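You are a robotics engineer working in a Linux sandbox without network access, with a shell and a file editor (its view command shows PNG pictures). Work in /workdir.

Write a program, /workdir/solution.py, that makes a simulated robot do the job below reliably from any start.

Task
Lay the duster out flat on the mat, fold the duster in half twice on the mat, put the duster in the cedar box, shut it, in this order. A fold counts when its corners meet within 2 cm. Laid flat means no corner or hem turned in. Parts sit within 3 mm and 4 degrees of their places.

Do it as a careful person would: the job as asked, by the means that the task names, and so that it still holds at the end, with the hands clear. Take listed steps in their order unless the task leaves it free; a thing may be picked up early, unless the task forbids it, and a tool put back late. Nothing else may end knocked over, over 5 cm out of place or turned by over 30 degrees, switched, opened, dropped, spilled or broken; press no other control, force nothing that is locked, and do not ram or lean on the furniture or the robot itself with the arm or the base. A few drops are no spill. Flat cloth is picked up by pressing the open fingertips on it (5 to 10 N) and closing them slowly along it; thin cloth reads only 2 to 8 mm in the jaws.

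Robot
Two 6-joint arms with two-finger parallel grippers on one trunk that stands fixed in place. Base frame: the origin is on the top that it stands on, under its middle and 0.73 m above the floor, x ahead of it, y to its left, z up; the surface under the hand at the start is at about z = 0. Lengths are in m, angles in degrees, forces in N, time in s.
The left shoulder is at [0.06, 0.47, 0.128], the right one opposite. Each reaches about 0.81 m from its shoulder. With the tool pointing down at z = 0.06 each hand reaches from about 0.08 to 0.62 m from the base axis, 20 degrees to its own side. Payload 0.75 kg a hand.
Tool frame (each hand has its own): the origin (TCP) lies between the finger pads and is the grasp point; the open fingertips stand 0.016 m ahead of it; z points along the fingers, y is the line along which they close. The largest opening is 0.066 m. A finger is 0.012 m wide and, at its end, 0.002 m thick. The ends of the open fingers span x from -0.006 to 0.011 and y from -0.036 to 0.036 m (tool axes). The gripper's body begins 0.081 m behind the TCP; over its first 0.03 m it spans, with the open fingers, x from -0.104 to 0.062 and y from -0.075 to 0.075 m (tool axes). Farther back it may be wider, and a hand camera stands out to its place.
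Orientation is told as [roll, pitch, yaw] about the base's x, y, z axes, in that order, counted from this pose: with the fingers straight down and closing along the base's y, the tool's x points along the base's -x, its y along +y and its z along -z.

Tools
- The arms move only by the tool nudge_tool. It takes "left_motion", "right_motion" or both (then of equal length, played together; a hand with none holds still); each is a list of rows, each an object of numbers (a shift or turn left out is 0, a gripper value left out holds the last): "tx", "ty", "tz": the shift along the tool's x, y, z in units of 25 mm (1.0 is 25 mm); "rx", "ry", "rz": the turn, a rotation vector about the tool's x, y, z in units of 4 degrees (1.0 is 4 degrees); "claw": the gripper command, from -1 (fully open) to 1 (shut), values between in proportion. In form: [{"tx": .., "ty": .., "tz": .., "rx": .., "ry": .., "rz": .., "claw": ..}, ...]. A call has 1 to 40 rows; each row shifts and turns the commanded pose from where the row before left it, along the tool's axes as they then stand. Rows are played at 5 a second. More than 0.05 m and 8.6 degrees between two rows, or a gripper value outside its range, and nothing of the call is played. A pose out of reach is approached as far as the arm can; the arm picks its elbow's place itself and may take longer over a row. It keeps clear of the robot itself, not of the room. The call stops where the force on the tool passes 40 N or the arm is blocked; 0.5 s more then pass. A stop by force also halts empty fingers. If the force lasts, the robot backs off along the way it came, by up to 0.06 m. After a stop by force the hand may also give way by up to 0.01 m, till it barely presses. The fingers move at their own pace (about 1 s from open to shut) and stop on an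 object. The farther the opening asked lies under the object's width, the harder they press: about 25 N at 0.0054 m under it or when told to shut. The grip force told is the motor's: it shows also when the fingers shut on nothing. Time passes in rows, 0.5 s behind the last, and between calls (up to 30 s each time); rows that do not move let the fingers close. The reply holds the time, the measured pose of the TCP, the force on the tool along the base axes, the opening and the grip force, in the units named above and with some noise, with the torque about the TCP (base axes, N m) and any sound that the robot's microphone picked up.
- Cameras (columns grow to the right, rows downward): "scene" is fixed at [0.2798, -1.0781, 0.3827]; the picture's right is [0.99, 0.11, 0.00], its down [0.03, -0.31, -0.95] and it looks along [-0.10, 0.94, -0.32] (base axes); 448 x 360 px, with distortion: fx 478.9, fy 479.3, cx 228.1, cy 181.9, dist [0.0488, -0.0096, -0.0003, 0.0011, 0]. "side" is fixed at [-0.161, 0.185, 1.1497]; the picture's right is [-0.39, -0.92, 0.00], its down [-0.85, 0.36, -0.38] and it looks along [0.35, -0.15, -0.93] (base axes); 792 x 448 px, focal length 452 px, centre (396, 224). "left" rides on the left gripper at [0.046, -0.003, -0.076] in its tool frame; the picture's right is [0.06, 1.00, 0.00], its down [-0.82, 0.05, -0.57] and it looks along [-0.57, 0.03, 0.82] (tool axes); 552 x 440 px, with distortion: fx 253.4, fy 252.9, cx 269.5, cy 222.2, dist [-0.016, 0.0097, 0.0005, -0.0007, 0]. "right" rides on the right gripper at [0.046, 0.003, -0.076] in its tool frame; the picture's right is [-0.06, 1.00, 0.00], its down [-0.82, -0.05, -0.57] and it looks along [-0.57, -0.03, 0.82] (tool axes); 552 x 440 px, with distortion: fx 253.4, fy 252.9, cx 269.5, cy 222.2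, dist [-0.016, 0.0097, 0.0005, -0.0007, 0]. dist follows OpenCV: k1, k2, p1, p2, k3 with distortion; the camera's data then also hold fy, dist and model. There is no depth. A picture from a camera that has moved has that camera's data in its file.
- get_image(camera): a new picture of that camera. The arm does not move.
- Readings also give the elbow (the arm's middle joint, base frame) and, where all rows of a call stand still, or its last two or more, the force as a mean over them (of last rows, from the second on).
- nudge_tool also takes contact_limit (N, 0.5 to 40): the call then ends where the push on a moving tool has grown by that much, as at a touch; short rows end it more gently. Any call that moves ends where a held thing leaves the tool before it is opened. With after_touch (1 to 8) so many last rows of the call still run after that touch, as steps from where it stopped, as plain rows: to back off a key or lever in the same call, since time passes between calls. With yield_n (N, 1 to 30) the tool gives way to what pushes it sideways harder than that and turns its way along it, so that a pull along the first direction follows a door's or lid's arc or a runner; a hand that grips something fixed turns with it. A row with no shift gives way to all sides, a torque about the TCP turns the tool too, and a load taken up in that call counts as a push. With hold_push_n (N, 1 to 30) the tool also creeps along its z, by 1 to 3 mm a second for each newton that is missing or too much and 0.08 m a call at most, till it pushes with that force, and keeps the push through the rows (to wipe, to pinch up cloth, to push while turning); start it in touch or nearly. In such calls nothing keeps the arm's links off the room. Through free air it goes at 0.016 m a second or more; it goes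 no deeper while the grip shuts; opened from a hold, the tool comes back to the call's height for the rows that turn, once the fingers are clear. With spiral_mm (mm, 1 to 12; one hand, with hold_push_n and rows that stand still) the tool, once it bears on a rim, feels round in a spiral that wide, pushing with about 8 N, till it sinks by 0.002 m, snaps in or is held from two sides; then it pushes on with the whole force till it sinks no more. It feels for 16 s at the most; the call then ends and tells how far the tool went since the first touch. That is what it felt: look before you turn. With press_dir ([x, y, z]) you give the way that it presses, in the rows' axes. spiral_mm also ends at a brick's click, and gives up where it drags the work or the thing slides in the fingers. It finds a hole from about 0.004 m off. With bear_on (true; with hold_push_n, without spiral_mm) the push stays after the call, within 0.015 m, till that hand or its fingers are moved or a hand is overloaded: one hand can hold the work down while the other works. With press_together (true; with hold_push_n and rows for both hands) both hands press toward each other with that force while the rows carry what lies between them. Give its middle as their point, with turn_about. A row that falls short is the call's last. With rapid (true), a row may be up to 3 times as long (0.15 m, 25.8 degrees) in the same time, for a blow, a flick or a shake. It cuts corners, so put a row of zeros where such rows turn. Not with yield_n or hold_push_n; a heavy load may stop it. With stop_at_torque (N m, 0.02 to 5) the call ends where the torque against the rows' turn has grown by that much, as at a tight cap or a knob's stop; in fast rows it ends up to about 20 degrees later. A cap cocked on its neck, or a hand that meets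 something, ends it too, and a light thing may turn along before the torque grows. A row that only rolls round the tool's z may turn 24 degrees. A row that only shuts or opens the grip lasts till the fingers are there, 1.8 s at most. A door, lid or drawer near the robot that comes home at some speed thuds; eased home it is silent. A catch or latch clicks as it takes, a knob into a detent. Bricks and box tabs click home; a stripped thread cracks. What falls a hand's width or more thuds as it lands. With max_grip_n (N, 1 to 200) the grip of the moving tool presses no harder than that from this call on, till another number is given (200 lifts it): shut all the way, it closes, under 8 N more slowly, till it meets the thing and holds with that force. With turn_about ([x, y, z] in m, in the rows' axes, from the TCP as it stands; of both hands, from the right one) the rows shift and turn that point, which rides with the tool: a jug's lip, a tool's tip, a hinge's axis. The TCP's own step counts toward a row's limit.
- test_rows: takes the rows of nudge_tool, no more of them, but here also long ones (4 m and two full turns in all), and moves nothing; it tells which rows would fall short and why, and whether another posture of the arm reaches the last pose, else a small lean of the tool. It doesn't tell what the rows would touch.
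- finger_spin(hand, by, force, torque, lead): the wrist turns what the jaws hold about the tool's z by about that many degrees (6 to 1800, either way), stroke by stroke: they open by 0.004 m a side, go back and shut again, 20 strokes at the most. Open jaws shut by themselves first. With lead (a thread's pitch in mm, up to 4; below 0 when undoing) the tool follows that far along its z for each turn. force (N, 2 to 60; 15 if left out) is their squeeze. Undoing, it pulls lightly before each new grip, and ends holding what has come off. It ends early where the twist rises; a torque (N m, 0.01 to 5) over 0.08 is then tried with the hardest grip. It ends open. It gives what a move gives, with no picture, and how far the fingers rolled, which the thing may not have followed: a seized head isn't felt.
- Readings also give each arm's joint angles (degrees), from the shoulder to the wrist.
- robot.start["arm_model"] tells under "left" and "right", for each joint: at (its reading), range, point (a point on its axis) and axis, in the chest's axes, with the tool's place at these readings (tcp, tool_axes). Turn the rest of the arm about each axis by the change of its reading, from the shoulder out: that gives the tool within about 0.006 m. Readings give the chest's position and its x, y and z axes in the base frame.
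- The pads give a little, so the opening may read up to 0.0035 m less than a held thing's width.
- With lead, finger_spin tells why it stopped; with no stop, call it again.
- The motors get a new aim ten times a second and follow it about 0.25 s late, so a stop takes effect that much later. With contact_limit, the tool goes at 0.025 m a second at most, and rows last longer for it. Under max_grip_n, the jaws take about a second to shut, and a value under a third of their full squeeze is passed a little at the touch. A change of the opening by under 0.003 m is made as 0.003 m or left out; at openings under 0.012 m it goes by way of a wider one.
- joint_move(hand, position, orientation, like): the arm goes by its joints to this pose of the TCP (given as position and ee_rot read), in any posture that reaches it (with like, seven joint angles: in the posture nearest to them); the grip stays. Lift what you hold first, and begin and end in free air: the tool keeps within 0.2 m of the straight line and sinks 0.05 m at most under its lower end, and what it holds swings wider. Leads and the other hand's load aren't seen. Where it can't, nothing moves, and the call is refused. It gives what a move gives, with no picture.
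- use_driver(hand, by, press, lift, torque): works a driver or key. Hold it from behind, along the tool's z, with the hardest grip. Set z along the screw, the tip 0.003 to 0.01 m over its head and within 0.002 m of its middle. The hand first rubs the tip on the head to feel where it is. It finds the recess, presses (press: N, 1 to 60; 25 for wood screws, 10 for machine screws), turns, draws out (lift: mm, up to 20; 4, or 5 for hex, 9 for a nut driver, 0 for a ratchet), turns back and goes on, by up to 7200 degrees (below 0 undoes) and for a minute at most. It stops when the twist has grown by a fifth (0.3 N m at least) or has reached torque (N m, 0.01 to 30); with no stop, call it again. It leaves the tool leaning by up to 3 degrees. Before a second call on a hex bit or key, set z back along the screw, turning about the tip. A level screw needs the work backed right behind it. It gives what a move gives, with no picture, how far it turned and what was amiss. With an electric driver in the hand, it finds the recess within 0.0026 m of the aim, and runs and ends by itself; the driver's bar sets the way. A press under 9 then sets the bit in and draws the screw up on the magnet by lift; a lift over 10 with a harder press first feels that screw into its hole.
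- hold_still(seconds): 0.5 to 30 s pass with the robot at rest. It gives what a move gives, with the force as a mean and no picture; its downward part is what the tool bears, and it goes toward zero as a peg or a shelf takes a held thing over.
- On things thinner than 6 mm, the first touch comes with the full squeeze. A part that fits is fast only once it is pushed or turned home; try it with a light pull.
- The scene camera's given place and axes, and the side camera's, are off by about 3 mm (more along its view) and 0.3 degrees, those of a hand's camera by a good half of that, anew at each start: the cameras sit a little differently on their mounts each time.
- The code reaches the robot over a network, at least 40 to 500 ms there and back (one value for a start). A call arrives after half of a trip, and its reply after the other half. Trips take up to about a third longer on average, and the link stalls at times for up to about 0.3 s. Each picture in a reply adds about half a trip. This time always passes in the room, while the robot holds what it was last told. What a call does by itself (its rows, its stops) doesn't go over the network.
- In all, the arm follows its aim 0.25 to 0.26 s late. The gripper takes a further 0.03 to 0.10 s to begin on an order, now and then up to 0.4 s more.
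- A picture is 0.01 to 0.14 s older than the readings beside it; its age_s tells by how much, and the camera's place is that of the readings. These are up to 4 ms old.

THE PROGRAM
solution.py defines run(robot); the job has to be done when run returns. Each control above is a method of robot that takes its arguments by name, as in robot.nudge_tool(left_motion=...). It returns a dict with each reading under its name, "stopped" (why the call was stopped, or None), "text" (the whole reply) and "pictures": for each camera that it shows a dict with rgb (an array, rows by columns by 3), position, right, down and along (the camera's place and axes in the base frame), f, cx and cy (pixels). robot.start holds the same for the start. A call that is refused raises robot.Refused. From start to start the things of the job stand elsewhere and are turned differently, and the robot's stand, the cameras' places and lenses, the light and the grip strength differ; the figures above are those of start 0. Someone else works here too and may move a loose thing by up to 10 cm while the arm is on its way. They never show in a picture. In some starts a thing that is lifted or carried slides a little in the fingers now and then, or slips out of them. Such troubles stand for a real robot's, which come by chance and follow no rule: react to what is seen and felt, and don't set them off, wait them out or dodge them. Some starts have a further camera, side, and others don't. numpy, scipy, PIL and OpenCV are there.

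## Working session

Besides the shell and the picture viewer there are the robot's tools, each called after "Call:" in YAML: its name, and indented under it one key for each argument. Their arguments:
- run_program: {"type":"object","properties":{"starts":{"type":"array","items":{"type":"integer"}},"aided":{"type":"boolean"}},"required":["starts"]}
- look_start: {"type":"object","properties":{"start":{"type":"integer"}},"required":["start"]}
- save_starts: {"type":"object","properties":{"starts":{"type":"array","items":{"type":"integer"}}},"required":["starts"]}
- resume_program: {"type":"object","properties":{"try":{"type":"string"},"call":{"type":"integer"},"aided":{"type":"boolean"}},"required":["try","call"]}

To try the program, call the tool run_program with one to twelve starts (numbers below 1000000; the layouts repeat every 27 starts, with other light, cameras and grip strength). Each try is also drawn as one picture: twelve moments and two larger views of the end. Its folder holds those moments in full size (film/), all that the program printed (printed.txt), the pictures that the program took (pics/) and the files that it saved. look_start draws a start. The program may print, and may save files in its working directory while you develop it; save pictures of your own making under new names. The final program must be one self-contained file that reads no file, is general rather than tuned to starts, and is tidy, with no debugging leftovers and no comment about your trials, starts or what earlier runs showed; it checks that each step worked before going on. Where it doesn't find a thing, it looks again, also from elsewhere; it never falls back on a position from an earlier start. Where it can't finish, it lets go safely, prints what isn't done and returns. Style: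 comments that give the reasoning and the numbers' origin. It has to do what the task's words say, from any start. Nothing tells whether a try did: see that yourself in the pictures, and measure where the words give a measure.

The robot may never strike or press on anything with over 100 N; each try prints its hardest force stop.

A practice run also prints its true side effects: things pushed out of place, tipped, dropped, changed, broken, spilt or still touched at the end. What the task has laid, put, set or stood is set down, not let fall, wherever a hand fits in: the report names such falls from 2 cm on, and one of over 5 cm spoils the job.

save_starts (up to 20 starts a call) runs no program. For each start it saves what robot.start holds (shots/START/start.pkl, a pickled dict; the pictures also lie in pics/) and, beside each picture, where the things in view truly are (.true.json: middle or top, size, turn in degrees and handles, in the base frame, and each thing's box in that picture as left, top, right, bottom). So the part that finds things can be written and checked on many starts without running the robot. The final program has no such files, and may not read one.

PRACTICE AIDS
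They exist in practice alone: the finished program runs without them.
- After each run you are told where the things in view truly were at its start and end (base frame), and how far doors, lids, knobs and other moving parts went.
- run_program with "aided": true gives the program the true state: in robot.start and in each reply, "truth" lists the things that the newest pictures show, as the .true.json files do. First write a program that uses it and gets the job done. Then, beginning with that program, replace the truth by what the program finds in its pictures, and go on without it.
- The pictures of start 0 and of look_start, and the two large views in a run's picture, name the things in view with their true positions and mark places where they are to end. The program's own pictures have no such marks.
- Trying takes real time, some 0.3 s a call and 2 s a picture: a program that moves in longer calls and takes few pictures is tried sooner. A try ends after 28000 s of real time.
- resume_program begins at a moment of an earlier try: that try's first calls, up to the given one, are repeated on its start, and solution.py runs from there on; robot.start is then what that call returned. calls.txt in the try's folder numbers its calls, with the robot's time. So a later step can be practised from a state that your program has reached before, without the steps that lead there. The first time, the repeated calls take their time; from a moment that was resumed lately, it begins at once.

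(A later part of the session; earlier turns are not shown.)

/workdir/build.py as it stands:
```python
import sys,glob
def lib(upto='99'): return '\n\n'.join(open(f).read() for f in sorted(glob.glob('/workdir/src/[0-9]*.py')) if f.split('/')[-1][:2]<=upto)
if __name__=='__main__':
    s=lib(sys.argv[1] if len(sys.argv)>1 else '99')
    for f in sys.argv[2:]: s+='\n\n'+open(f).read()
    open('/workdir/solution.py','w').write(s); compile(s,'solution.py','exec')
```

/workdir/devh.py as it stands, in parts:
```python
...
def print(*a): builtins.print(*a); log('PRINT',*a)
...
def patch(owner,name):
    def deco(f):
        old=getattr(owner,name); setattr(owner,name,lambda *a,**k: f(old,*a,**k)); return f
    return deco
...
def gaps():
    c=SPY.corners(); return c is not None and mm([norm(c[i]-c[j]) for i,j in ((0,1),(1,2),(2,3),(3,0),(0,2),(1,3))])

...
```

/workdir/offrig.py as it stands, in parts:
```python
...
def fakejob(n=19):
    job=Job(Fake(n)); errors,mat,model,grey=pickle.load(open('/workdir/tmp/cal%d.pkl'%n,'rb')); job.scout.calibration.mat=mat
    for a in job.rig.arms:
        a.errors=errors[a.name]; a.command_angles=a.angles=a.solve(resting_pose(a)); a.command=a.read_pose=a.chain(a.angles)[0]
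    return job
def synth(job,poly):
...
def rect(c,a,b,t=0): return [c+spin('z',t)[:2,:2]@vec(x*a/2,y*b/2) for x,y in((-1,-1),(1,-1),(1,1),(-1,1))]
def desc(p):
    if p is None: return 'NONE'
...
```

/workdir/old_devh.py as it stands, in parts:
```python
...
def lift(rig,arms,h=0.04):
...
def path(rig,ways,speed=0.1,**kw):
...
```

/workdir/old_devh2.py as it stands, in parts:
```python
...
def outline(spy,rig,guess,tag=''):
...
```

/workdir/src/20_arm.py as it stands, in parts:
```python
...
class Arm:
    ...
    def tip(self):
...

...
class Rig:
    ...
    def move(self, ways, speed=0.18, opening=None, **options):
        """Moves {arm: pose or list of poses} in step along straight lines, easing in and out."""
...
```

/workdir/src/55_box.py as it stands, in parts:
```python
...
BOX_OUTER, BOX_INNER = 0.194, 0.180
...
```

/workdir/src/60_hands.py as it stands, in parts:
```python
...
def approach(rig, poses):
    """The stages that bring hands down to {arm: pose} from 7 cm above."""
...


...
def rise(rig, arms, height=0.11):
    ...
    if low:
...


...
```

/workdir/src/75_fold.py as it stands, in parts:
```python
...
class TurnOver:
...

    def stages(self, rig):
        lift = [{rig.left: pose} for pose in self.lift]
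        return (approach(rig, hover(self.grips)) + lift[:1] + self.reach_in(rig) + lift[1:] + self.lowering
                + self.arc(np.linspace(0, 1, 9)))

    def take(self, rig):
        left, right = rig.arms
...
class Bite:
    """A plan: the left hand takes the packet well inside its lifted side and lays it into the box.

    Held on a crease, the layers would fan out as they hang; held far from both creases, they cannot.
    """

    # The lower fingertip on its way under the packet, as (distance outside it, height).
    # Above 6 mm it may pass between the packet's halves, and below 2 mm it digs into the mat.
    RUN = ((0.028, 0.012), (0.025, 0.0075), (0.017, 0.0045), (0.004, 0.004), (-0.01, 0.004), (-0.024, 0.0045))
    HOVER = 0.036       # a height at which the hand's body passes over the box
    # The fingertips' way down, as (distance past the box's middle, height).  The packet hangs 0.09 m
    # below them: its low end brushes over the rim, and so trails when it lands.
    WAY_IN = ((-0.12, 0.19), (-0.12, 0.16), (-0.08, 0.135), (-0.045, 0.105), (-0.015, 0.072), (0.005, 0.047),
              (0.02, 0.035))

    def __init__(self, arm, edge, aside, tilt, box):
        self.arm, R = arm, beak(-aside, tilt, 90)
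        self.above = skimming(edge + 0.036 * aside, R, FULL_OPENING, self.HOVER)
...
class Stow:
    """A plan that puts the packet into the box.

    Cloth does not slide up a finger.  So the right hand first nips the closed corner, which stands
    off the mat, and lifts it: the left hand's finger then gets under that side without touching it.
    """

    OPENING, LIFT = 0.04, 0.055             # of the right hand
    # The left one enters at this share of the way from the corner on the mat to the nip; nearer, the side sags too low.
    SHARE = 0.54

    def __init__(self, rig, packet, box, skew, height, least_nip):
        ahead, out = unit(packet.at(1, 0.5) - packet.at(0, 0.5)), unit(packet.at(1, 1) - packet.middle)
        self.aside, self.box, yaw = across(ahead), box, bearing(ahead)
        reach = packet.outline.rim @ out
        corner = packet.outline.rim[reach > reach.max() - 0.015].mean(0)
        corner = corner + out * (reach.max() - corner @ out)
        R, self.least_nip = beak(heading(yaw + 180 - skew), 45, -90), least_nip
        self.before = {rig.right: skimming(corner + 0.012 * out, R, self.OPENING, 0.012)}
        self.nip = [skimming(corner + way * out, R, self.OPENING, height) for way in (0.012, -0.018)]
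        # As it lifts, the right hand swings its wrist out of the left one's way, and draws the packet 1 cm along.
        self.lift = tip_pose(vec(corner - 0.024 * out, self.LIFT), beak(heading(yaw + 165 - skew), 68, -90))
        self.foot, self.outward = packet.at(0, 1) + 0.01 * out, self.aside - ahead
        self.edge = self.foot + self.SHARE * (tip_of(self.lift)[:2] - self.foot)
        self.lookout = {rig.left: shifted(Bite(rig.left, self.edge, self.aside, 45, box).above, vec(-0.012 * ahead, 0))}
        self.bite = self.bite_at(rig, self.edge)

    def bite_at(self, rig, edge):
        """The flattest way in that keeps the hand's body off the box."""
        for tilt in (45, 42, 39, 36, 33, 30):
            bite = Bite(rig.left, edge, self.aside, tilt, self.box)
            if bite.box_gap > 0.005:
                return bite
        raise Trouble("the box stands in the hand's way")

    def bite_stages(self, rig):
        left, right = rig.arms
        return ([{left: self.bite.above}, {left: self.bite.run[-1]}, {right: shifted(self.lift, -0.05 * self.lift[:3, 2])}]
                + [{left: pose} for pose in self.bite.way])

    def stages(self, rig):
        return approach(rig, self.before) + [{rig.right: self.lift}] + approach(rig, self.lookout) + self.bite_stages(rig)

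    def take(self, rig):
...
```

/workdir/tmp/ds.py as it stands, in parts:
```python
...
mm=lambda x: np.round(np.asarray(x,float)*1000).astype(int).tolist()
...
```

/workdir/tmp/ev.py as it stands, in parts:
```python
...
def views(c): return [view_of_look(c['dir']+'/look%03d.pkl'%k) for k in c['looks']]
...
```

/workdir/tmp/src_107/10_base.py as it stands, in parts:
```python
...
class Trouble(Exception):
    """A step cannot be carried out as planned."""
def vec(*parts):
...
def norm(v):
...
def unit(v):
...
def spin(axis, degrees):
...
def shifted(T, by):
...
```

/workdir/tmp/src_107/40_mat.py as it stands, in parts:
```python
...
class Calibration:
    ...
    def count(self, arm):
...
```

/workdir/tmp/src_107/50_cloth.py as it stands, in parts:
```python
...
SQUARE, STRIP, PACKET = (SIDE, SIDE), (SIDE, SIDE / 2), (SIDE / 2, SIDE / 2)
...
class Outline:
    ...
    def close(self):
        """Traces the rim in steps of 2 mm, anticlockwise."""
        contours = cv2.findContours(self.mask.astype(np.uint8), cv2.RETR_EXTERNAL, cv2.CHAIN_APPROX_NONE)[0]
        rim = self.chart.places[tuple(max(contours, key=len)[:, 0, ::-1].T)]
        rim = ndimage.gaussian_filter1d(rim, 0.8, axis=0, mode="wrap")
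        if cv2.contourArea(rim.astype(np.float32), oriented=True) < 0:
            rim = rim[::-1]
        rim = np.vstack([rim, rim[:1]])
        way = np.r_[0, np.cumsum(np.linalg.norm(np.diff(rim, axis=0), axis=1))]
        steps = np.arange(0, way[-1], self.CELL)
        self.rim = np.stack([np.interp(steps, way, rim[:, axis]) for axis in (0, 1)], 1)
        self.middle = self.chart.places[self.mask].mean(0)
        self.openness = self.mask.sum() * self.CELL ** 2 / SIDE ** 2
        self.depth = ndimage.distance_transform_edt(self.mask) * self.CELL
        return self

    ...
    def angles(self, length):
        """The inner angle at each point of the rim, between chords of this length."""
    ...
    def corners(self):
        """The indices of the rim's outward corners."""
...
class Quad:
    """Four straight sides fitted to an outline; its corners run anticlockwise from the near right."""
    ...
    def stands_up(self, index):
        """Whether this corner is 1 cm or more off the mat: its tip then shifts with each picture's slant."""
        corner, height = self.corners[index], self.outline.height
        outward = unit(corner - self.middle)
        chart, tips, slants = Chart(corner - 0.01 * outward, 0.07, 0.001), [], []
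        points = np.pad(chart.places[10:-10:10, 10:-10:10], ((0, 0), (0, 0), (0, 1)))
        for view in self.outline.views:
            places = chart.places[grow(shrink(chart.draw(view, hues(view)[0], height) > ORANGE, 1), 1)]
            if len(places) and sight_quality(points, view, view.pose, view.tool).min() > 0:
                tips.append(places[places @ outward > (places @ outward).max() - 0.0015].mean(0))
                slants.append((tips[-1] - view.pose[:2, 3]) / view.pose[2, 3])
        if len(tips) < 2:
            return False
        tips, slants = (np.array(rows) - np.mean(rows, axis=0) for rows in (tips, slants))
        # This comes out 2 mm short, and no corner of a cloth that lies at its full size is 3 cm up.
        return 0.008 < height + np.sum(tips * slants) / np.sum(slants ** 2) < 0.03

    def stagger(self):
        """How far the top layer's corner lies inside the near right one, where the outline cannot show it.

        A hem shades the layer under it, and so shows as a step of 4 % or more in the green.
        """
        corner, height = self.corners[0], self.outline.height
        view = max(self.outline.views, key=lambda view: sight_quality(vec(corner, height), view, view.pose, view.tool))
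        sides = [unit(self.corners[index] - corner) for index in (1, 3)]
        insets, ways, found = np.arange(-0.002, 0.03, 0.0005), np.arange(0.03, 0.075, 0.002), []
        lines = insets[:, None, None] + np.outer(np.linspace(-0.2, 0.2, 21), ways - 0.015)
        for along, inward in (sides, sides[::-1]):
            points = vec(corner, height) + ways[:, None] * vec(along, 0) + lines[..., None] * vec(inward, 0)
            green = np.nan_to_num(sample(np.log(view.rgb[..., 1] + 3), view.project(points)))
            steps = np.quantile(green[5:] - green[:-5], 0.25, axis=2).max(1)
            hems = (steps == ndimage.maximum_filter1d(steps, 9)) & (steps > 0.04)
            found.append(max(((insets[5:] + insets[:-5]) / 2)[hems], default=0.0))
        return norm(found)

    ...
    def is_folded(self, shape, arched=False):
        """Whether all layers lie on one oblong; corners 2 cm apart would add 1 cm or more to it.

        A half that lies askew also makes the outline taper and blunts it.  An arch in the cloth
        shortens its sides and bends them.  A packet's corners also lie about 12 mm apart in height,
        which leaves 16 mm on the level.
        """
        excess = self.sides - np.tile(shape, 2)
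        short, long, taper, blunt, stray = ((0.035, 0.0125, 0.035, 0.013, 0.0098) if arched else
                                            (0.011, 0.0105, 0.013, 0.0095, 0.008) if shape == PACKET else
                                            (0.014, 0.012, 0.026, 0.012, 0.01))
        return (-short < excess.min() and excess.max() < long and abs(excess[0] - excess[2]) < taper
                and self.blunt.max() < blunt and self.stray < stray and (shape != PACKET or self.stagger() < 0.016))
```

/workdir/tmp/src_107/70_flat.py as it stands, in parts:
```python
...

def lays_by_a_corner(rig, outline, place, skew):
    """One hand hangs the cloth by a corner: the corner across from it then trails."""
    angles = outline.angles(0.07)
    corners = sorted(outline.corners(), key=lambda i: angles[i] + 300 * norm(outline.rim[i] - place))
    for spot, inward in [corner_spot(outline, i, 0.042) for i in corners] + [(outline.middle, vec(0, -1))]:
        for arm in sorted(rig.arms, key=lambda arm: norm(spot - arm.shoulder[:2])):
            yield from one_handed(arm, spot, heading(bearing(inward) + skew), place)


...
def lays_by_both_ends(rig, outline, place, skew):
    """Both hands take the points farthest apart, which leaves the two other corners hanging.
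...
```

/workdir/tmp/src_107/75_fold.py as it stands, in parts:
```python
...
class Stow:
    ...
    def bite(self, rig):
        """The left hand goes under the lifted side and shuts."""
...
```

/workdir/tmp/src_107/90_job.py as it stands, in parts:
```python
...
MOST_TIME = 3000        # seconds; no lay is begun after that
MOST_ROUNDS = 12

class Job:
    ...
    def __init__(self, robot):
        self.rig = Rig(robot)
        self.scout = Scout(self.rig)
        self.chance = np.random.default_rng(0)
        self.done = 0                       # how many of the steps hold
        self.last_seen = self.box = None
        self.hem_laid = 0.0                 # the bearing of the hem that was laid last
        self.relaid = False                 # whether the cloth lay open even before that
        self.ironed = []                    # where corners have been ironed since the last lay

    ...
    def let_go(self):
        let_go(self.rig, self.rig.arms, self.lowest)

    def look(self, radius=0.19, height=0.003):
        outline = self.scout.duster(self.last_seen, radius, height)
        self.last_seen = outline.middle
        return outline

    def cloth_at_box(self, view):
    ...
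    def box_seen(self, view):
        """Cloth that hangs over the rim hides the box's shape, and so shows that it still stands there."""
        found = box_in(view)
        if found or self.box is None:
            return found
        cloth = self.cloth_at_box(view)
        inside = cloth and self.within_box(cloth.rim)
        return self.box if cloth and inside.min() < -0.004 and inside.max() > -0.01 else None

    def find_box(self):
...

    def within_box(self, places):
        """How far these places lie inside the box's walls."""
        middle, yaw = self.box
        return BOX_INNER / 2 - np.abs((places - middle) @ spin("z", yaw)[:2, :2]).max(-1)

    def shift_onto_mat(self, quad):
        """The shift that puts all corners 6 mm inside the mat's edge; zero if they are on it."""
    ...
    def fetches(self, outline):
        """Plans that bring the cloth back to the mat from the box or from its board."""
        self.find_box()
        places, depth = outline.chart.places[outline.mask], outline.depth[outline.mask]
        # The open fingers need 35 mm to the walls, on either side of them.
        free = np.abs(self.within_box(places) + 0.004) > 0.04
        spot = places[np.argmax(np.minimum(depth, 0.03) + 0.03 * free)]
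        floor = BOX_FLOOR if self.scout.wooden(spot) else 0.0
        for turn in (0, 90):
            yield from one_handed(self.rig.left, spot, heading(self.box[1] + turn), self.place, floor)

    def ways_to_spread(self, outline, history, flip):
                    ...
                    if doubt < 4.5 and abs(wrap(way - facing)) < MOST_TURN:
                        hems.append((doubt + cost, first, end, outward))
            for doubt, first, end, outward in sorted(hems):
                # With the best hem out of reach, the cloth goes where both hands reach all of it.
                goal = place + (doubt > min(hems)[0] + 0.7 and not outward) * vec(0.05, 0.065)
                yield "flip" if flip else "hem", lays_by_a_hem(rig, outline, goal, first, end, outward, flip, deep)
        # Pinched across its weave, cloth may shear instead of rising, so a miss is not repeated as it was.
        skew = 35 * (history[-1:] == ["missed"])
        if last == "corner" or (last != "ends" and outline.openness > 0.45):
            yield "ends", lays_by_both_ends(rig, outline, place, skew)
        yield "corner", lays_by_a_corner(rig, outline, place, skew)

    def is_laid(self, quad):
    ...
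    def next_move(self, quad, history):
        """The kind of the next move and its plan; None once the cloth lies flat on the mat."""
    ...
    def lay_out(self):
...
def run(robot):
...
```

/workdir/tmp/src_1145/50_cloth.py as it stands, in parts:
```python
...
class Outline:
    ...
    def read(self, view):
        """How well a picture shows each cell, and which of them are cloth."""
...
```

```bash
cd /workdir && python3 - <<'EOF'
def sub(f,a,b):
    s=open(f).read(); assert s.count(a)==1,(f,a,s.count(a)); open(f,'w').write(s.replace(a,b))
f='src/75_fold.py'
sub(f,'''        self.lookout = {rig.left: shifted(Bite(rig.left, self.edge, self.aside, 45, box).above, vec(-0.012 * ahead, 0))}
        self.bite = self.bite_at(rig, self.edge)
''','''        self.bite = self.bite_at(rig, self.edge)
        self.lookout = {rig.left: shifted(self.bite.above, vec(-0.012 * ahead, 0))}
''')
sub(f,'''    def bite_stages(self, rig):
        left, right = rig.arms
        return ([{left: self.bite.above}, {left: self.bite.run[-1]}, {right: shifted(self.lift, -0.05 * self.lift[:3, 2])}]
                + [{left: pose} for pose in self.bite.way])

    def stages(self, rig):
        return approach(rig, self.before) + [{rig.right: self.lift}] + approach(rig, self.lookout) + self.bite_stages(rig)
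''','''    def stages(self, rig):
        left, right = rig.arms
        return (approach(rig, self.before) + [{right: self.lift}] + approach(rig, self.lookout)
                + [{left: self.bite.run[-1]}, {right: shifted(self.lift, -0.05 * self.lift[:3, 2])}]
                + [{left: pose} for pose in self.bite.way])
''')
sub(f,'''        """The flattest way in that keeps the hand's body off the box."""''','''        """The flatter the finger, the deeper it gets; but it is then that the hand's body meets the box."""''')
sub(f,'HOVER = 0.036       # a height at which the hand\'s body passes over the box','HOVER = 0.032       # a height at which the hand\'s body passes over the box')
sub(f,'''    # The left one enters at this share of the way from the corner on the mat to the nip; nearer, the side sags too low.''','''    # The bite is at this share of the way from the corner on the mat to the nip; nearer, the side sags too low.''')
f='src/90_job.py'
sub(f,'''    def within_box(self, places):
        """How far these places lie inside the box's walls."""
        middle, yaw = self.box
        return BOX_INNER / 2 - np.abs((places - middle) @ spin("z", yaw)[:2, :2]).max(-1)

''','')
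s=open(f).read().replace('self.within_box(','within_box(self.box, '); open(f,'w').write(s)
sub(f,'MOST_ROUNDS = 12','MOST_ROUNDS = 20')
sub(f,'''        spot = places[np.argmax(np.minimum(depth, 0.03) + 0.03 * free)]
''','''        promise = np.minimum(depth, 0.03) + 0.03 * free
        spot = self.chance.choice(places[promise > promise.max() - 0.005])
''')
sub(f,'''        if last == "corner" or (last != "ends" and outline.openness > 0.45):
            yield "ends", lays_by_both_ends(rig, outline, place, skew)
        yield "corner", lays_by_a_corner(rig, outline, place, skew)
''','''        # Cloth that hung by a true corner lies 0.34 m long.  If it is much shorter, its trailing end is a corner.
        trails = last in ("corner", "fetch")
        if outline.length > 0.3 or lays[-2:] == ["corner"] * 2 if trails else last == "hem" and outline.openness > 0.45:
            yield "ends", lays_by_both_ends(rig, outline, place, skew)
        yield "corner", lays_by_a_corner(rig, outline, place, place + trails * vec(0.06, 0.2), skew)
''')
sub(f,'''                self.done = 0
                quad = self.lay_out()''','''                self.done = 0
                if self.box is None:
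                    self.find_box()         # now, as cloth that falls on it later would hide its shape
                quad = self.lay_out()''')
sub(f,'''        let_go(self.rig, self.rig.arms, self.lowest)
''','''        let_go(self.rig, self.rig.arms, self.lowest)
        # A hand that did not come up is caught on the box, and comes free toward the mat.
        caught = [arm for arm in self.rig.arms if arm.tip[2] < 0.07]
        if caught:
            self.rig.move({arm: shifted(arm.pose, vec(0.03 * unit(self.place - arm.tip[:2]), 0.005)) for arm in caught})
            rise(self.rig, caught)
''')
f='src/70_flat.py'
sub(f,'''def lays_by_a_corner(rig, outline, place, skew):
    """One hand hangs the cloth by a corner: the corner across from it then trails."""''','''def lays_by_a_corner(rig, outline, place, near, skew):
    """One hand hangs the cloth by a sharp corner near a given point: the corner across from it then trails."""''')
sub(f,'300 * norm(outline.rim[i] - place)','300 * norm(outline.rim[i] - near)')
EOF
grep -n "gaps = " -A2 src/70_flat.py; python3 tmp/rs.py 103 2>/dev/null | head -30 | cut -c1-250; grep -n "QUAD\|ACT\|TROUBLE\|STOP\|PRINT" runs/107_start77/log.txt | tail -12 | cut -c1-250; tail -25 runs/107_start77/log.txt | cut -c1-260
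```

```text
85:    gaps = np.linalg.norm(outline.rim[:, None] - outline.rim, axis=2)
86-    tips = sorted(np.unravel_index(gaps.argmax(), gaps.shape), key=lambda i: outline.angles(0.05)[i])
87-    along = unit(outline.rim[tips[1]] - outline.rim[tips[0]])
060_start25 12 F1 0.53 corner[41]>0.53
060_start26 7 F1 0.53 corner[41]>0.59 ends[45, 43]>0.51 corner[44]>0.29 ends[23, 42]>0.36 corner[44]>0.37 corner[39]>0.46
060_start27 9 F1 0.53 corner[39]>0.47 ends[34, 44]>0.56 hem[31, 8]>0.59 hem[27, 37]>0.97
060_start28 11 box 0.33 fetch[27]>0.40 corner[45]>0.43 ends[38, 43]>0.38 corner[43]>0.37
060_start32 9 box 0.32 fetch[43]>0.42 corner[37]>0.38 ends[41, 46]>0.50 hem[26, 19]>0.82 hem[29, 27]>0.98
091_start49 9 F2 0.27 corner[96]>0.29 ends-m[37, 32]>0.30 ends[38, 50]>0.28 corner[42]>0.24 ends[50, 42]>0.32 corner[41]>0.32 ends[46, 43]>0.32 corner[42]>0.39 ends[37, 41]>0.40 corner[41]>0.41
091_start51 9 box 0.24 fetch[37]>0.36 corner[39]>0.43 ends[68, 42]>0.45 corner[45]>0.45 ends-m[30, 41]>0.44 ends[30, 41]>0.43 corner[12]>0.44 ends[57, 41]>0.48 hem[33, 34]>0.85 hem[61, 29]>0.83 hem[28, 36]>0.76
091_start57 10 F2 0.31 corner[93]>0.23 ends[79, 16]>0.28 corner[46]>0.37 ends[39, 41]>0.49 hem-m[23, 31]>0.48 hem[27, 6]>0.56 hem[44, 43]>0.95
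091_start58 12 box 0.25 corner[86]>0.40 corner[46]>0.47 ends[31, 41]>0.51 hem[22, 10]>0.88
091_start59 9 box 0.24 fetch[43]>0.29 corner[40]>0.40 ends[29, 42]>0.32 corner[8]>0.39 ends[71, 16]>0.49 corner[43]>0.49 ends[38, 44]>0.53 hem[23, 31]>0.85 hem[31, 29]>1.01
103_start85 16 F2 0.27 corner[98]>0.37 corner-m[46]>0.38 ends[44, 42]>0.37
103_start89 9 F1 0.53 ends[105, 68]>0.37 corner[36]>0.40 ends[32, 42]>0.37 corner[48]>0.34 ends[36, 44]>0.38 hem-x[39, 13]>0.28 corner[25]>0.30 ends[22, 15]>0.33 corner[11]>0.33
103_start91 22 box 0.24 fetch[47]>0.39
103_start92 20 F2 0.27 corner[95]>0.44 ends-m[66, 27]>0.51
103_start95 15 F1 0.94 hem[33, 32]>1.03
103_start95 20 box 0.18 fetch[39]>0.34 corner[35]>0.48 ends[57, 42]>0.45 corner[26]>0.39
307:ACT nip True 0.004
313:ACT shift [11, 8] target [135, -1] tip [243, -38, 55] [[123, -129, 2], [125, -124, 1], [129, -128, 13], [126, -128, 4]]
316: #250 t394.8 l 4 [0.193, -0.0125, 0.0341] [-47.9, 0.6, -6.6] F [-1.8, 3.0, 2.1] w 0.066 0.2  STOP stopped in row 4 (left hand): the force on the tool passed its limit at 40 N (the readings are from after the  
318: #252 t397.4 l 6 [0.1929, -0.0124, 0.0341] [-47.9, 0.5, -6.7] F [1.4, -6.1, -6.3] w 0.066 0.1  STOP stopped in row 3 (left hand): the force on the tool passed its limit at 57 N (the readings are from after the  
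322:ACT bite False 0.066 [200, -23, 26] [5, 15, 10, 4, 15, 6] t401 #255
324: #257 t404.5 l 5 [0.1931, -0.0133, 0.0339] [-46.7, 0.3, -6.6] F [-1.8, 0.6, -2.3] w 0.066 0.1  STOP stopped in row 3 (left hand): the force on the tool passed its limit at 61 N (the readings are from after the  
325: #257 t404.5 r 5 [0.2935, -0.0704, 0.0848] [69.3, 2.4, 55.0] F [3.7, 2.7, 0.7] w 0.0406 0.1  STOP stopped in row 3 (left hand): the force on the tool passed its limit at 61 N (the readings are from after the  
326: #260 t406.1 l 15 [0.1933, -0.0134, 0.0338] [-46.5, 0.6, -6.7] F [-0.8, 1.1, 0.7] w 0.066 0.1  STOP stopped in row 3 (left hand): the force on the tool passed its limit at 45 N (the readings are from after the  
327: #260 t406.1 r 15 [0.2917, -0.0714, 0.0872] [68.0, 3.7, 55.3] F [1.6, 0.1, 4.2] w 0.066 0.0  STOP stopped in row 3 (left hand): the force on the tool passed its limit at 45 N (the readings are from after the  
328:PRINT 406 s: starting over, as a hand was stopped on its way: stopped in row 3 (left hand): the force on the tool passed its limit at 45 N (the readings are from after the stop); the commanded pose is now the measured one.
329: #261 t407.2 l 5 [0.1935, -0.0138, 0.0335] [-45.4, 0.4, -6.6] F [-1.3, 0.6, -2.1] w 0.066 0.2  STOP stopped in row 3 (left hand): the force on the tool passed its limit at 61 N (the readings are from after the  
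330: #261 t407.2 r 5 [0.2915, -0.0715, 0.0875] [68.2, 3.8, 55.3] F [4.1, 1.9, 0.5] w 0.066 0.1  STOP stopped in row 3 (left hand): the force on the tool passed its limit at 61 N (the readings are from after the  
 #260 t406.1 r 15 [0.2917, -0.0714, 0.0872] [68.0, 3.7, 55.3] F [1.6, 0.1, 4.2] w 0.066 0.0  STOP stopped in row 3 (left hand): the force on the tool passed its limit at 45 N (the readings are from after the  
PRINT 406 s: starting over, as a hand was stopped on its way: stopped in row 3 (left hand): the force on the tool passed its limit at 45 N (the readings are from after the stop); the commanded pose is now the measured one.
 #261 t407.2 l 5 [0.1935, -0.0138, 0.0335] [-45.4, 0.4, -6.6] F [-1.3, 0.6, -2.1] w 0.066 0.2  STOP stopped in row 3 (left hand): the force on the tool passed its limit at 61 N (the readings are from after the  
 #261 t407.2 r 5 [0.2915, -0.0715, 0.0875] [68.2, 3.8, 55.3] F [4.1, 1.9, 0.5] w 0.066 0.1  STOP stopped in row 3 (left hand): the force on the tool passed its limit at 61 N (the readings are from after the  
CRASH Traceback (most recent call last):
  File "solution.py", line 2367, in run
    try: main()
         ~~~~^^
  File "solution.py", line 2363, in main
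    def main(): _run(SPY)
                ~~~~^^^^^
  File "solution.py", line 2238, in run
    job.fold_into_box()
    ~~~~~~~~~~~~~~~~~^^
  File "solution.py", line 2186, in fold_into_box
    quad = self.lay_out()
  File "solution.py", line 2286, in <lambda>
    old=getattr(owner,name); setattr(owner,name,lambda *a,**k: f(old,*a,**k)); return f
                                                               ~^^^^^^^^^^^^
  File "solution.py", line 2432, in _
    if job.rig.time>200: raise Enough
                         ^^^^^^^^^^^^
<run_path>.Enough

END t407 #261
```

```bash
cd /workdir && python3 - <<'EOF'
def sub(f,a,b):
    s=open(f).read(); assert s.count(a)==1,(f,a,s.count(a)); open(f,'w').write(s.replace(a,b))
f='src/90_job.py'
sub(f,'''        # Cloth that hung by a true corner lies 0.34 m long.  If it is much shorter, its trailing end is a corner.
        trails = last in ("corner", "fetch")
        if outline.length > 0.3 or lays[-2:] == ["corner"] * 2 if trails else last == "hem" and outline.openness > 0.45:
''','''        # Cloth that hung by a true corner lies 0.34 m long.  If it is much shorter, its trailing end is a corner.
        trails = last in ("corner", "fetch")
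        drawn_out = trails and (outline.length > 0.3 or lays[-2:] == ["corner"] * 2)
        if drawn_out or (last in ("hem", "flip", "lost") and outline.openness > 0.45):
''')
sub('src/70_flat.py','''    gaps = np.linalg.norm(outline.rim[:, None] - outline.rim, axis=2)
    tips = sorted(np.unravel_index(gaps.argmax(), gaps.shape), key=lambda i: outline.angles(0.05)[i])
''','''    tips = sorted(outline.tips, key=lambda i: outline.angles(0.05)[i])
''')
f='src/50_cloth.py'
sub(f,'''        self.middle = self.chart.places[self.mask].mean(0)
''','''        gaps = np.linalg.norm(self.rim[:, None] - self.rim, axis=2)
        self.length, self.tips = gaps.max(), np.unravel_index(gaps.argmax(), gaps.shape)
        self.middle = self.chart.places[self.mask].mean(0)
''')
sub(f,'''    def stagger(self):
        """How far the top layer's corner lies inside the near right one, where the outline cannot show it.
''','''    def stagger(self, index):
        """How far the top layer's corner lies inside this one, where the outline cannot show it.
''')
sub(f,'''        corner, height = self.corners[0], self.outline.height
        view = max(''','''        corner, height = self.corners[index], self.outline.height
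        view = max(''')
sub(f,'sides = [unit(self.corners[index] - corner) for index in (1, 3)]','sides = [unit(self.corners[(index + by) % 4] - corner) for by in (1, 3)]')
sub(f,'self.stagger() < 0.016','self.stagger(0) < 0.016')
EOF
cat tmp/ds.py; cat tmp/top2.py; ls -la tmp/cases.pkl
```

```text
import sys,glob,pickle,numpy as np
sys.path.insert(0,'/workdir/tmp'); sys.path.insert(0,'/workdir')
import build; exec(build.lib())
mm=lambda x: np.round(np.asarray(x,float)*1000).astype(int).tolist()
def view_of_look(f):
    d=pickle.load(open(f,'rb')); st=dict(d['read']); st['arm_model']=d['model']
    if 'chest position' not in st: return None
    a=Arm(d['cam'],st); a.errors=d['errors'][d['cam']]; a.grey=d['grey'][d['cam']]
    pic=dict(d['pic']); pic['rgb']=cv2.imdecode(pic['rgb'],1)
    v=View(pic,a); v.raw=pic['rgb']; return v
def gap(c): return max(norm(a-b) for a in c for b in c)
def cases(runs,tags=('F2','box')):
  for run in runs:
    for d in sorted(glob.glob('/workdir/runs/%s_start*'%run)):
        last=None
        for f in sorted(glob.glob(d+'/out*.pkl')):
            o=pickle.load(open(f,'rb'))
            if o['tag'] in tags and o['truth'] is not None and gap(o['truth'])<(0.05 if o['tag']!='F1' else 1):
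                if last is not None and np.abs(last-o['truth']).max()<0.001: continue
                last=o['truth']; o['name']=d.split('/')[-1].replace('_start',':')+' '+o['tag']; o['dir']=d
                o['views']=[view_of_look(d+'/look%03d.pkl'%k) for k in o['looks']]
                yield o
if __name__=='__main__':
    from mont import mont
    ims=[];labs=[]
    for o in cases(sys.argv[1:]):
        v=o['views'][0]; c=o['truth']; h=c[:,2].mean()
        ch=Chart(o['quad'].mean(0),0.19,0.0005)
        im=np.nan_to_num(ch.draw(v,v.raw,h))[::-1,::-1]
        g=im[...,1]; m=np.median(g[150:230,150:230]); im=np.clip((np.repeat(g[...,None],3,2)/m-1)*400+150,0,255).astype(np.uint8).copy()
        for p in c:
            q=v.on_level(v.project(p[None]),h)[0][:2]; r,k=(q-ch.origin)/ch.cell; n=len(im)-1
            cv2.circle(im,(int(n-k),int(n-r)),2,(255,0,0) if p[2]>=np.sort(c[:,2])[2] else (0,255,255),-1)
        ims.append(im); labs.append('%s g%d z%s'%(o['name'],gap(c)*1000,mm(np.sort(c[:,2]))))
    mont(ims[:16],'/workdir/tmp/a.png',4,1,labs[:16]); print(len(ims))
from ev import *
import time
for i,c in enumerate(C):
    if c['tag']=='F1' or gap(c['truth'])>0.045: continue
    q=quad(c); q.outline.views=[v for v in views(c) if v is not None]
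    if not q.outline.views: continue
    t0=time.process_time(); s=q.stagger()
    print('%d %s g%d s%d %d;'%(i,c['tag'],gap(c['truth'])*1000,s*1000,q.is_folded(PACKET,c['tag']=='box')),end=' ')
print(time.process_time()-t0)
-rw-r--r-- 1 agent agent 709371 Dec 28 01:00 tmp/cases.pkl
```

```bash
cd /workdir/tmp && cat > top3.py <<'EOF'
from ev import *
rows=[]
for i,c in enumerate(C):
    if c['tag']!='F1' or not 0.45<c['open']<0.6: continue
    q=quad(c); q.outline.views=[v for v in views(c) if v is not None]
    if not q.outline.views: continue
    t=c['truth']; o=np.argsort(t[:,0]); g=[norm(t[pr[0]]-t[pr[1]]) for pr in (o[:2],o[2:])]
    rows.append((max(g),'%s g%s s%s %d'%(c['name'][:7],mm(g),mm([q.stagger(0),q.stagger(1)]),q.is_folded(STRIP))))
for r in sorted(rows): print(r[1],end=' ; ')
EOF
time python3 top3.py
```

```text
095:62  g[5, 4] s[1, 4] 1 ; 103:95  g[4, 5] s[0, 1] 1 ; 084:46  g[6, 5] s[0, 0] 1 ; 097:72  g[3, 7] s[1, 1] 1 ; 091:58  g[3, 7] s[0, 6] 1 ; 103:91  g[7, 5] s[0, 0] 1 ; 095:71  g[4, 7] s[0, 0] 1 ; 097:83  g[7, 7] s[1, 1] 1 ; 097:80  g[2, 7] s[0, 1] 1 ; 097:77  g[3, 8] s[0, 1] 1 ; 091:58  g[2, 8] s[0, 0] 1 ; 103:94  g[8, 5] s[5, 1] 1 ; 097:82  g[9, 8] s[0, 0] 1 ; 084:45  g[3, 9] s[0, 1] 1 ; 097:79  g[7, 9] s[0, 8] 1 ; 097:74  g[6, 10] s[1, 4] 1 ; 084:42  g[6, 10] s[0, 1] 0 ; 091:54  g[10, 9] s[0, 0] 1 ; 084:44  g[9, 10] s[1, 1] 1 ; 084:39  g[11, 5] s[0, 1] 1 ; 091:51  g[5, 11] s[0, 0] 1 ; 097:81  g[8, 11] s[3, 12] 1 ; 091:59  g[11, 11] s[1, 10] 1 ; 103:90  g[5, 11] s[0, 0] 1 ; 084:47  g[6, 11] s[2, 8] 1 ; 103:93  g[11, 8] s[2, 1] 1 ; 103:86  g[6, 12] s[0, 0] 1 ; 084:37  g[12, 6] s[0, 0] 1 ; 095:63  g[7, 13] s[0, 2] 1 ; 103:88  g[8, 13] s[0, 1] 1 ; 103:85  g[13, 8] s[0, 1] 1 ; 103:87  g[10, 13] s[0, 0] 1 ; 084:43  g[3, 13] s[0, 1] 1 ; 085:43  g[3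, 13] s[0, 1] 1 ; 091:57  g[13, 13] s[0, 1] 1 ; 091:52  g[5, 14] s[0, 1] 1 ; 097:78  g[7, 14] s[0, 8] 1 ; 095:68  g[4, 14] s[0, 1] 1 ; 095:60  g[7, 14] s[0, 7] 1 ; 091:53  g[8, 15] s[0, 0] 1 ; 091:56  g[4, 16] s[0, 0] 1 ; 103:92  g[12, 17] s[0, 1] 1 ; 095:61  g[11, 18] s[0, 5] 1 ; 095:67  g[19, 6] s[0, 1] 1 ; 095:69  g[20, 11] s[0, 1] 1 ; 091:50  g[11, 22] s[8, 4] 0 ; 103:84  g[22, 8] s[2, 0] 1 ; 103:89  g[9, 24] s[0, 0] 0 ; 095:65  g[8, 26] s[0, 0] 1 ; 097:76  g[16, 27] s[1, 24] 0 ; 091:49  g[8, 30] s[0, 1] 1 ; 
real	0m4.925s
user	0m3.345s
sys	0m0.345s
```

```bash
cd /workdir && python3 - <<'EOF'
def sub(f,a,b):
    s=open(f).read(); assert s.count(a)==1,(f,a,s.count(a)); open(f,'w').write(s.replace(a,b))
f='src/50_cloth.py'
sub(f,'''    def stagger(self, index):
        """How far the top layer's corner lies inside this one, where the outline cannot show it.
''','''    def stagger(self):
        """How far the top layer's corner lies inside the near right one, where the outline cannot show it.
''')
sub(f,'''        corner, height = self.corners[index], self.outline.height
        view = max(''','''        corner, height = self.corners[0], self.outline.height
        view = max(''')
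sub(f,'sides = [unit(self.corners[(index + by) % 4] - corner) for by in (1, 3)]','sides = [unit(self.corners[index] - corner) for index in (1, 3)]')
sub(f,'self.stagger(0) < 0.016','self.stagger() < 0.016')
EOF
cat > exp.py <<'EOF'
class Enough(Exception): pass
STOP=1300
@patch(Job,'next_move')
def _(old,job,q,h):
    if job.rig.time>STOP-30 and not job.is_laid(q): raise Enough
    log('LEN',mm(q.outline.length))
    return old(job,q,h)
@patch(Job,'fold')
def _(old,job,q,folds,*a):
    if job.rig.time>STOP: raise Enough
    return old(job,q,folds,*a)
@patch(Job,'stow')
def _(old,job,q):
    if job.rig.time>STOP: raise Enough
    old(job,q); log('PRINT STOWED',gaps(),SPY.now())
    if job.rig.time<STOP-250: raise Trouble('FORCED')
@patch(Quad,'stagger')
def _(old,q):
    s=old(q); log('ACT stagger',mm(s)); return s
@patch(Bite,'take')
def _(old,p,rig):
    log('ACT tilt',round(np.degrees(np.arccos(-p.above[2,2]))),'gap',mm(p.box_gap)); return old(p,rig)
EOF
cat src/80_lid.py | sed -n 1,60p; diff -r src tmp/src_107 | grep -c '^[<>]'; awk 'length>120{print FILENAME": "FNR}' src/*.py
cat > tmp/sm.py <<'EOF'
import sys; sys.path.insert(0,'/workdir')
from offrig import *
job=fakejob(77); rig=job.rig; job.box=(vec(0.2896,0.2031),0.0)
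job.scout.rest=lambda:None; job.find_box=lambda:None
for hist in ([],['corner'],['fetch'],['corner','corner'],['corner','ends'],['corner','ends','hem'],['lost'],['missed','missed']):
  for a,b in((0.2,0.14),(0.33,0.12)):
    q=Quad(synth(job,rect(job.place+vec(0.03,0),b,a,10))); m=job.next_move(q,hist); print(hist,mm(q.outline.length),m[0],desc(m[1]))
for i in range(3):
  q=Quad(synth(job,rect(vec(0.29,0.2),0.135,0.135,3))); m=job.next_move(q,[]); print(m[0],desc(m[1]))
print(within_box(job.box,np.array([[0.29,0.2],[0.2,0.2]])))
EOF
python3 tmp/sm.py
```

```text
# ---------------------------------------------------------------- the lid

class Shut:
    """A plan: the left hand takes the lid by its knob and sets it into the box's mouth."""

    def __init__(self, arm, lid, height, box, hand_yaw):
        self.arm = arm
        self.lid = pose_of(vec(lid[0], height), spin("z", lid[1]))
        self.seat = pose_of(vec(box[0], LID_ON_BOX), spin("z", lid[1] + wrap(box[1] - lid[1], 90)))
        self.grasp = tip_pose(vec(lid[0], height + 0.003), attitude(hand_yaw))

    def way(self, held):
        """The hand's poses for a lid that lies at 'held' in its axes; the lid's plug clears the rim."""
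        return [pose_of(vec(lid[:2, 3], height), lid[:3, :3]) @ inverse(held)
                for lid, height in ((self.lid, 0.1), (self.seat, 0.1), (self.seat, LID_ON_BOX))]

    def before(self):
        return {self.arm: shifted(self.grasp, 0.035 * UP)}

    def stages(self, rig):
        return approach(rig, self.before()) + [{self.arm: pose}
                                               for pose in [self.grasp] + self.way(inverse(self.grasp) @ self.lid)]

    def holds_knob(self):
        return abs(self.arm.width - KNOB_WIDTH) < 0.004

    def take(self, rig):
        """Where the lid then lies in the hand's axes; None if the knob was not there."""
        arm = self.arm
        come_to(rig, self.before(), 0.05)
        # The hand's camera sees the knob to the last, in case the lid has been moved meanwhile.
        knob = knob_in(rig.look(arm), self.lid[:2, 3], self.lid[2, 3])
        if knob is None or norm(knob - self.lid[:2, 3]) > 0.004:
            return None
        rig.sink_toward(arm, self.grasp, (0.015, 0.005, 0.0))
        rig.jaws([arm], 0.0, rows=6)
        if not self.holds_knob():
            return None
        held = inverse(arm.pose) @ self.lid
        held[1, 3] = 0.0                    # the jaws centre the knob between them
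        return held

    def carry(self, rig):
        arm, held = self.arm, self.take(rig)
        if held is not None:
            *high, seat = self.way(held)
            if not rig.move({arm: high}, speed=0.11) and self.holds_knob():
                rig.sink_toward(arm, seat, (0.022, 0.016, 0.012, 0.009))
            self.set_down(rig)
        rig.jaws([arm], 0.05, rows=4)
        rise(rig, [arm], 0.13)

    def set_down(self, rig):
        """Sinks in steps of 2.5 mm until the lid is borne by what is under it."""
        arm, idle = self.arm, None
        while self.holds_knob() and tip_of(arm.aim)[2] > LID_ON_BOARD - 0.005:
            rig.play({arm: [(shifted(arm.aim, -0.0025 * UP), None)] + [(None, None)] * 3})
            idle = arm.force[2] if idle is None else min(idle, arm.force[2])
            if arm.force[2] > idle + 4.5:
                break
188
[] 242 corner [('r', [198, -86], -35, 0)] [278, 54][268, -356]
[] 349 corner [('r', [195, -20], -34, 0)] [278, 51][268, -359]
['corner'] 242 corner [('r', [276, -72], 56, 0)] [278, 48][268, -362]
['corner'] 349 ends [('l', [230, -9], -60, 0), ('r', [303, -276], 120, 0)] [138, -152][418, -152]
['fetch'] 242 corner [('r', [276, -72], 56, 0)] [278, 56][268, -354]
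['fetch'] 349 ends [('l', [230, -9], -60, 0), ('r', [303, -276], 120, 0)] [138, -143][418, -143]
['corner', 'corner'] 242 ends [('l', [287, -105], -115, 10), ('r', [220, -224], -115, 20)] [138, -146][418, -146]
['corner', 'corner'] 349 ends [('l', [230, -9], -60, 0), ('r', [303, -276], 120, 0)] [138, -145][418, -145]
['corner', 'ends'] 242 hem [('l', [179, -86], 9, 25), ('r', [204, -228], 9, 25)] [458, -147][88, -147]
['corner', 'ends'] 349 corner [('r', [195, -20], -34, 0)] [278, 57][268, -353]
['corner', 'ends', 'hem'] 242 hem [('l', [194, -96], 9, 0), ('r', [216, -214], 9, 0)] [458, -144][88, -144]
['corner', 'ends', 'hem'] 349 ends [('l', [230, -9], -60, 0), ('r', [303, -276], 120, 0)] [138, -152][418, -152]
['lost'] 242 corner [('r', [198, -86], -35, 0)] [278, 56][268, -354]
['lost'] 349 ends [('l', [230, -9], -60, 0), ('r', [303, -276], 120, 0)] [138, -152][418, -152]
['missed', 'missed'] 242 corner [('r', [270, -169], 97, 0)] [278, 53][268, -357]
['missed', 'missed'] 349 corner [('r', [216, -145], 22, 0)] [278, 53][268, -357]
fetch [('l', [246, 234], 0, 0)] [278, 53][268, -227]
fetch [('l', [304, 244], 0, 0)] [278, 53][268, -227]
fetch [('l', [292, 212], 0, 0)] [278, 53][268, -227]
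[0.0869 0.0004]
```

```bash
cd /workdir && cp -r src tmp/src_108 && python3 build.py 99 devh.py exp.py && wc -l solution.py
```

```text
2496 solution.py
```

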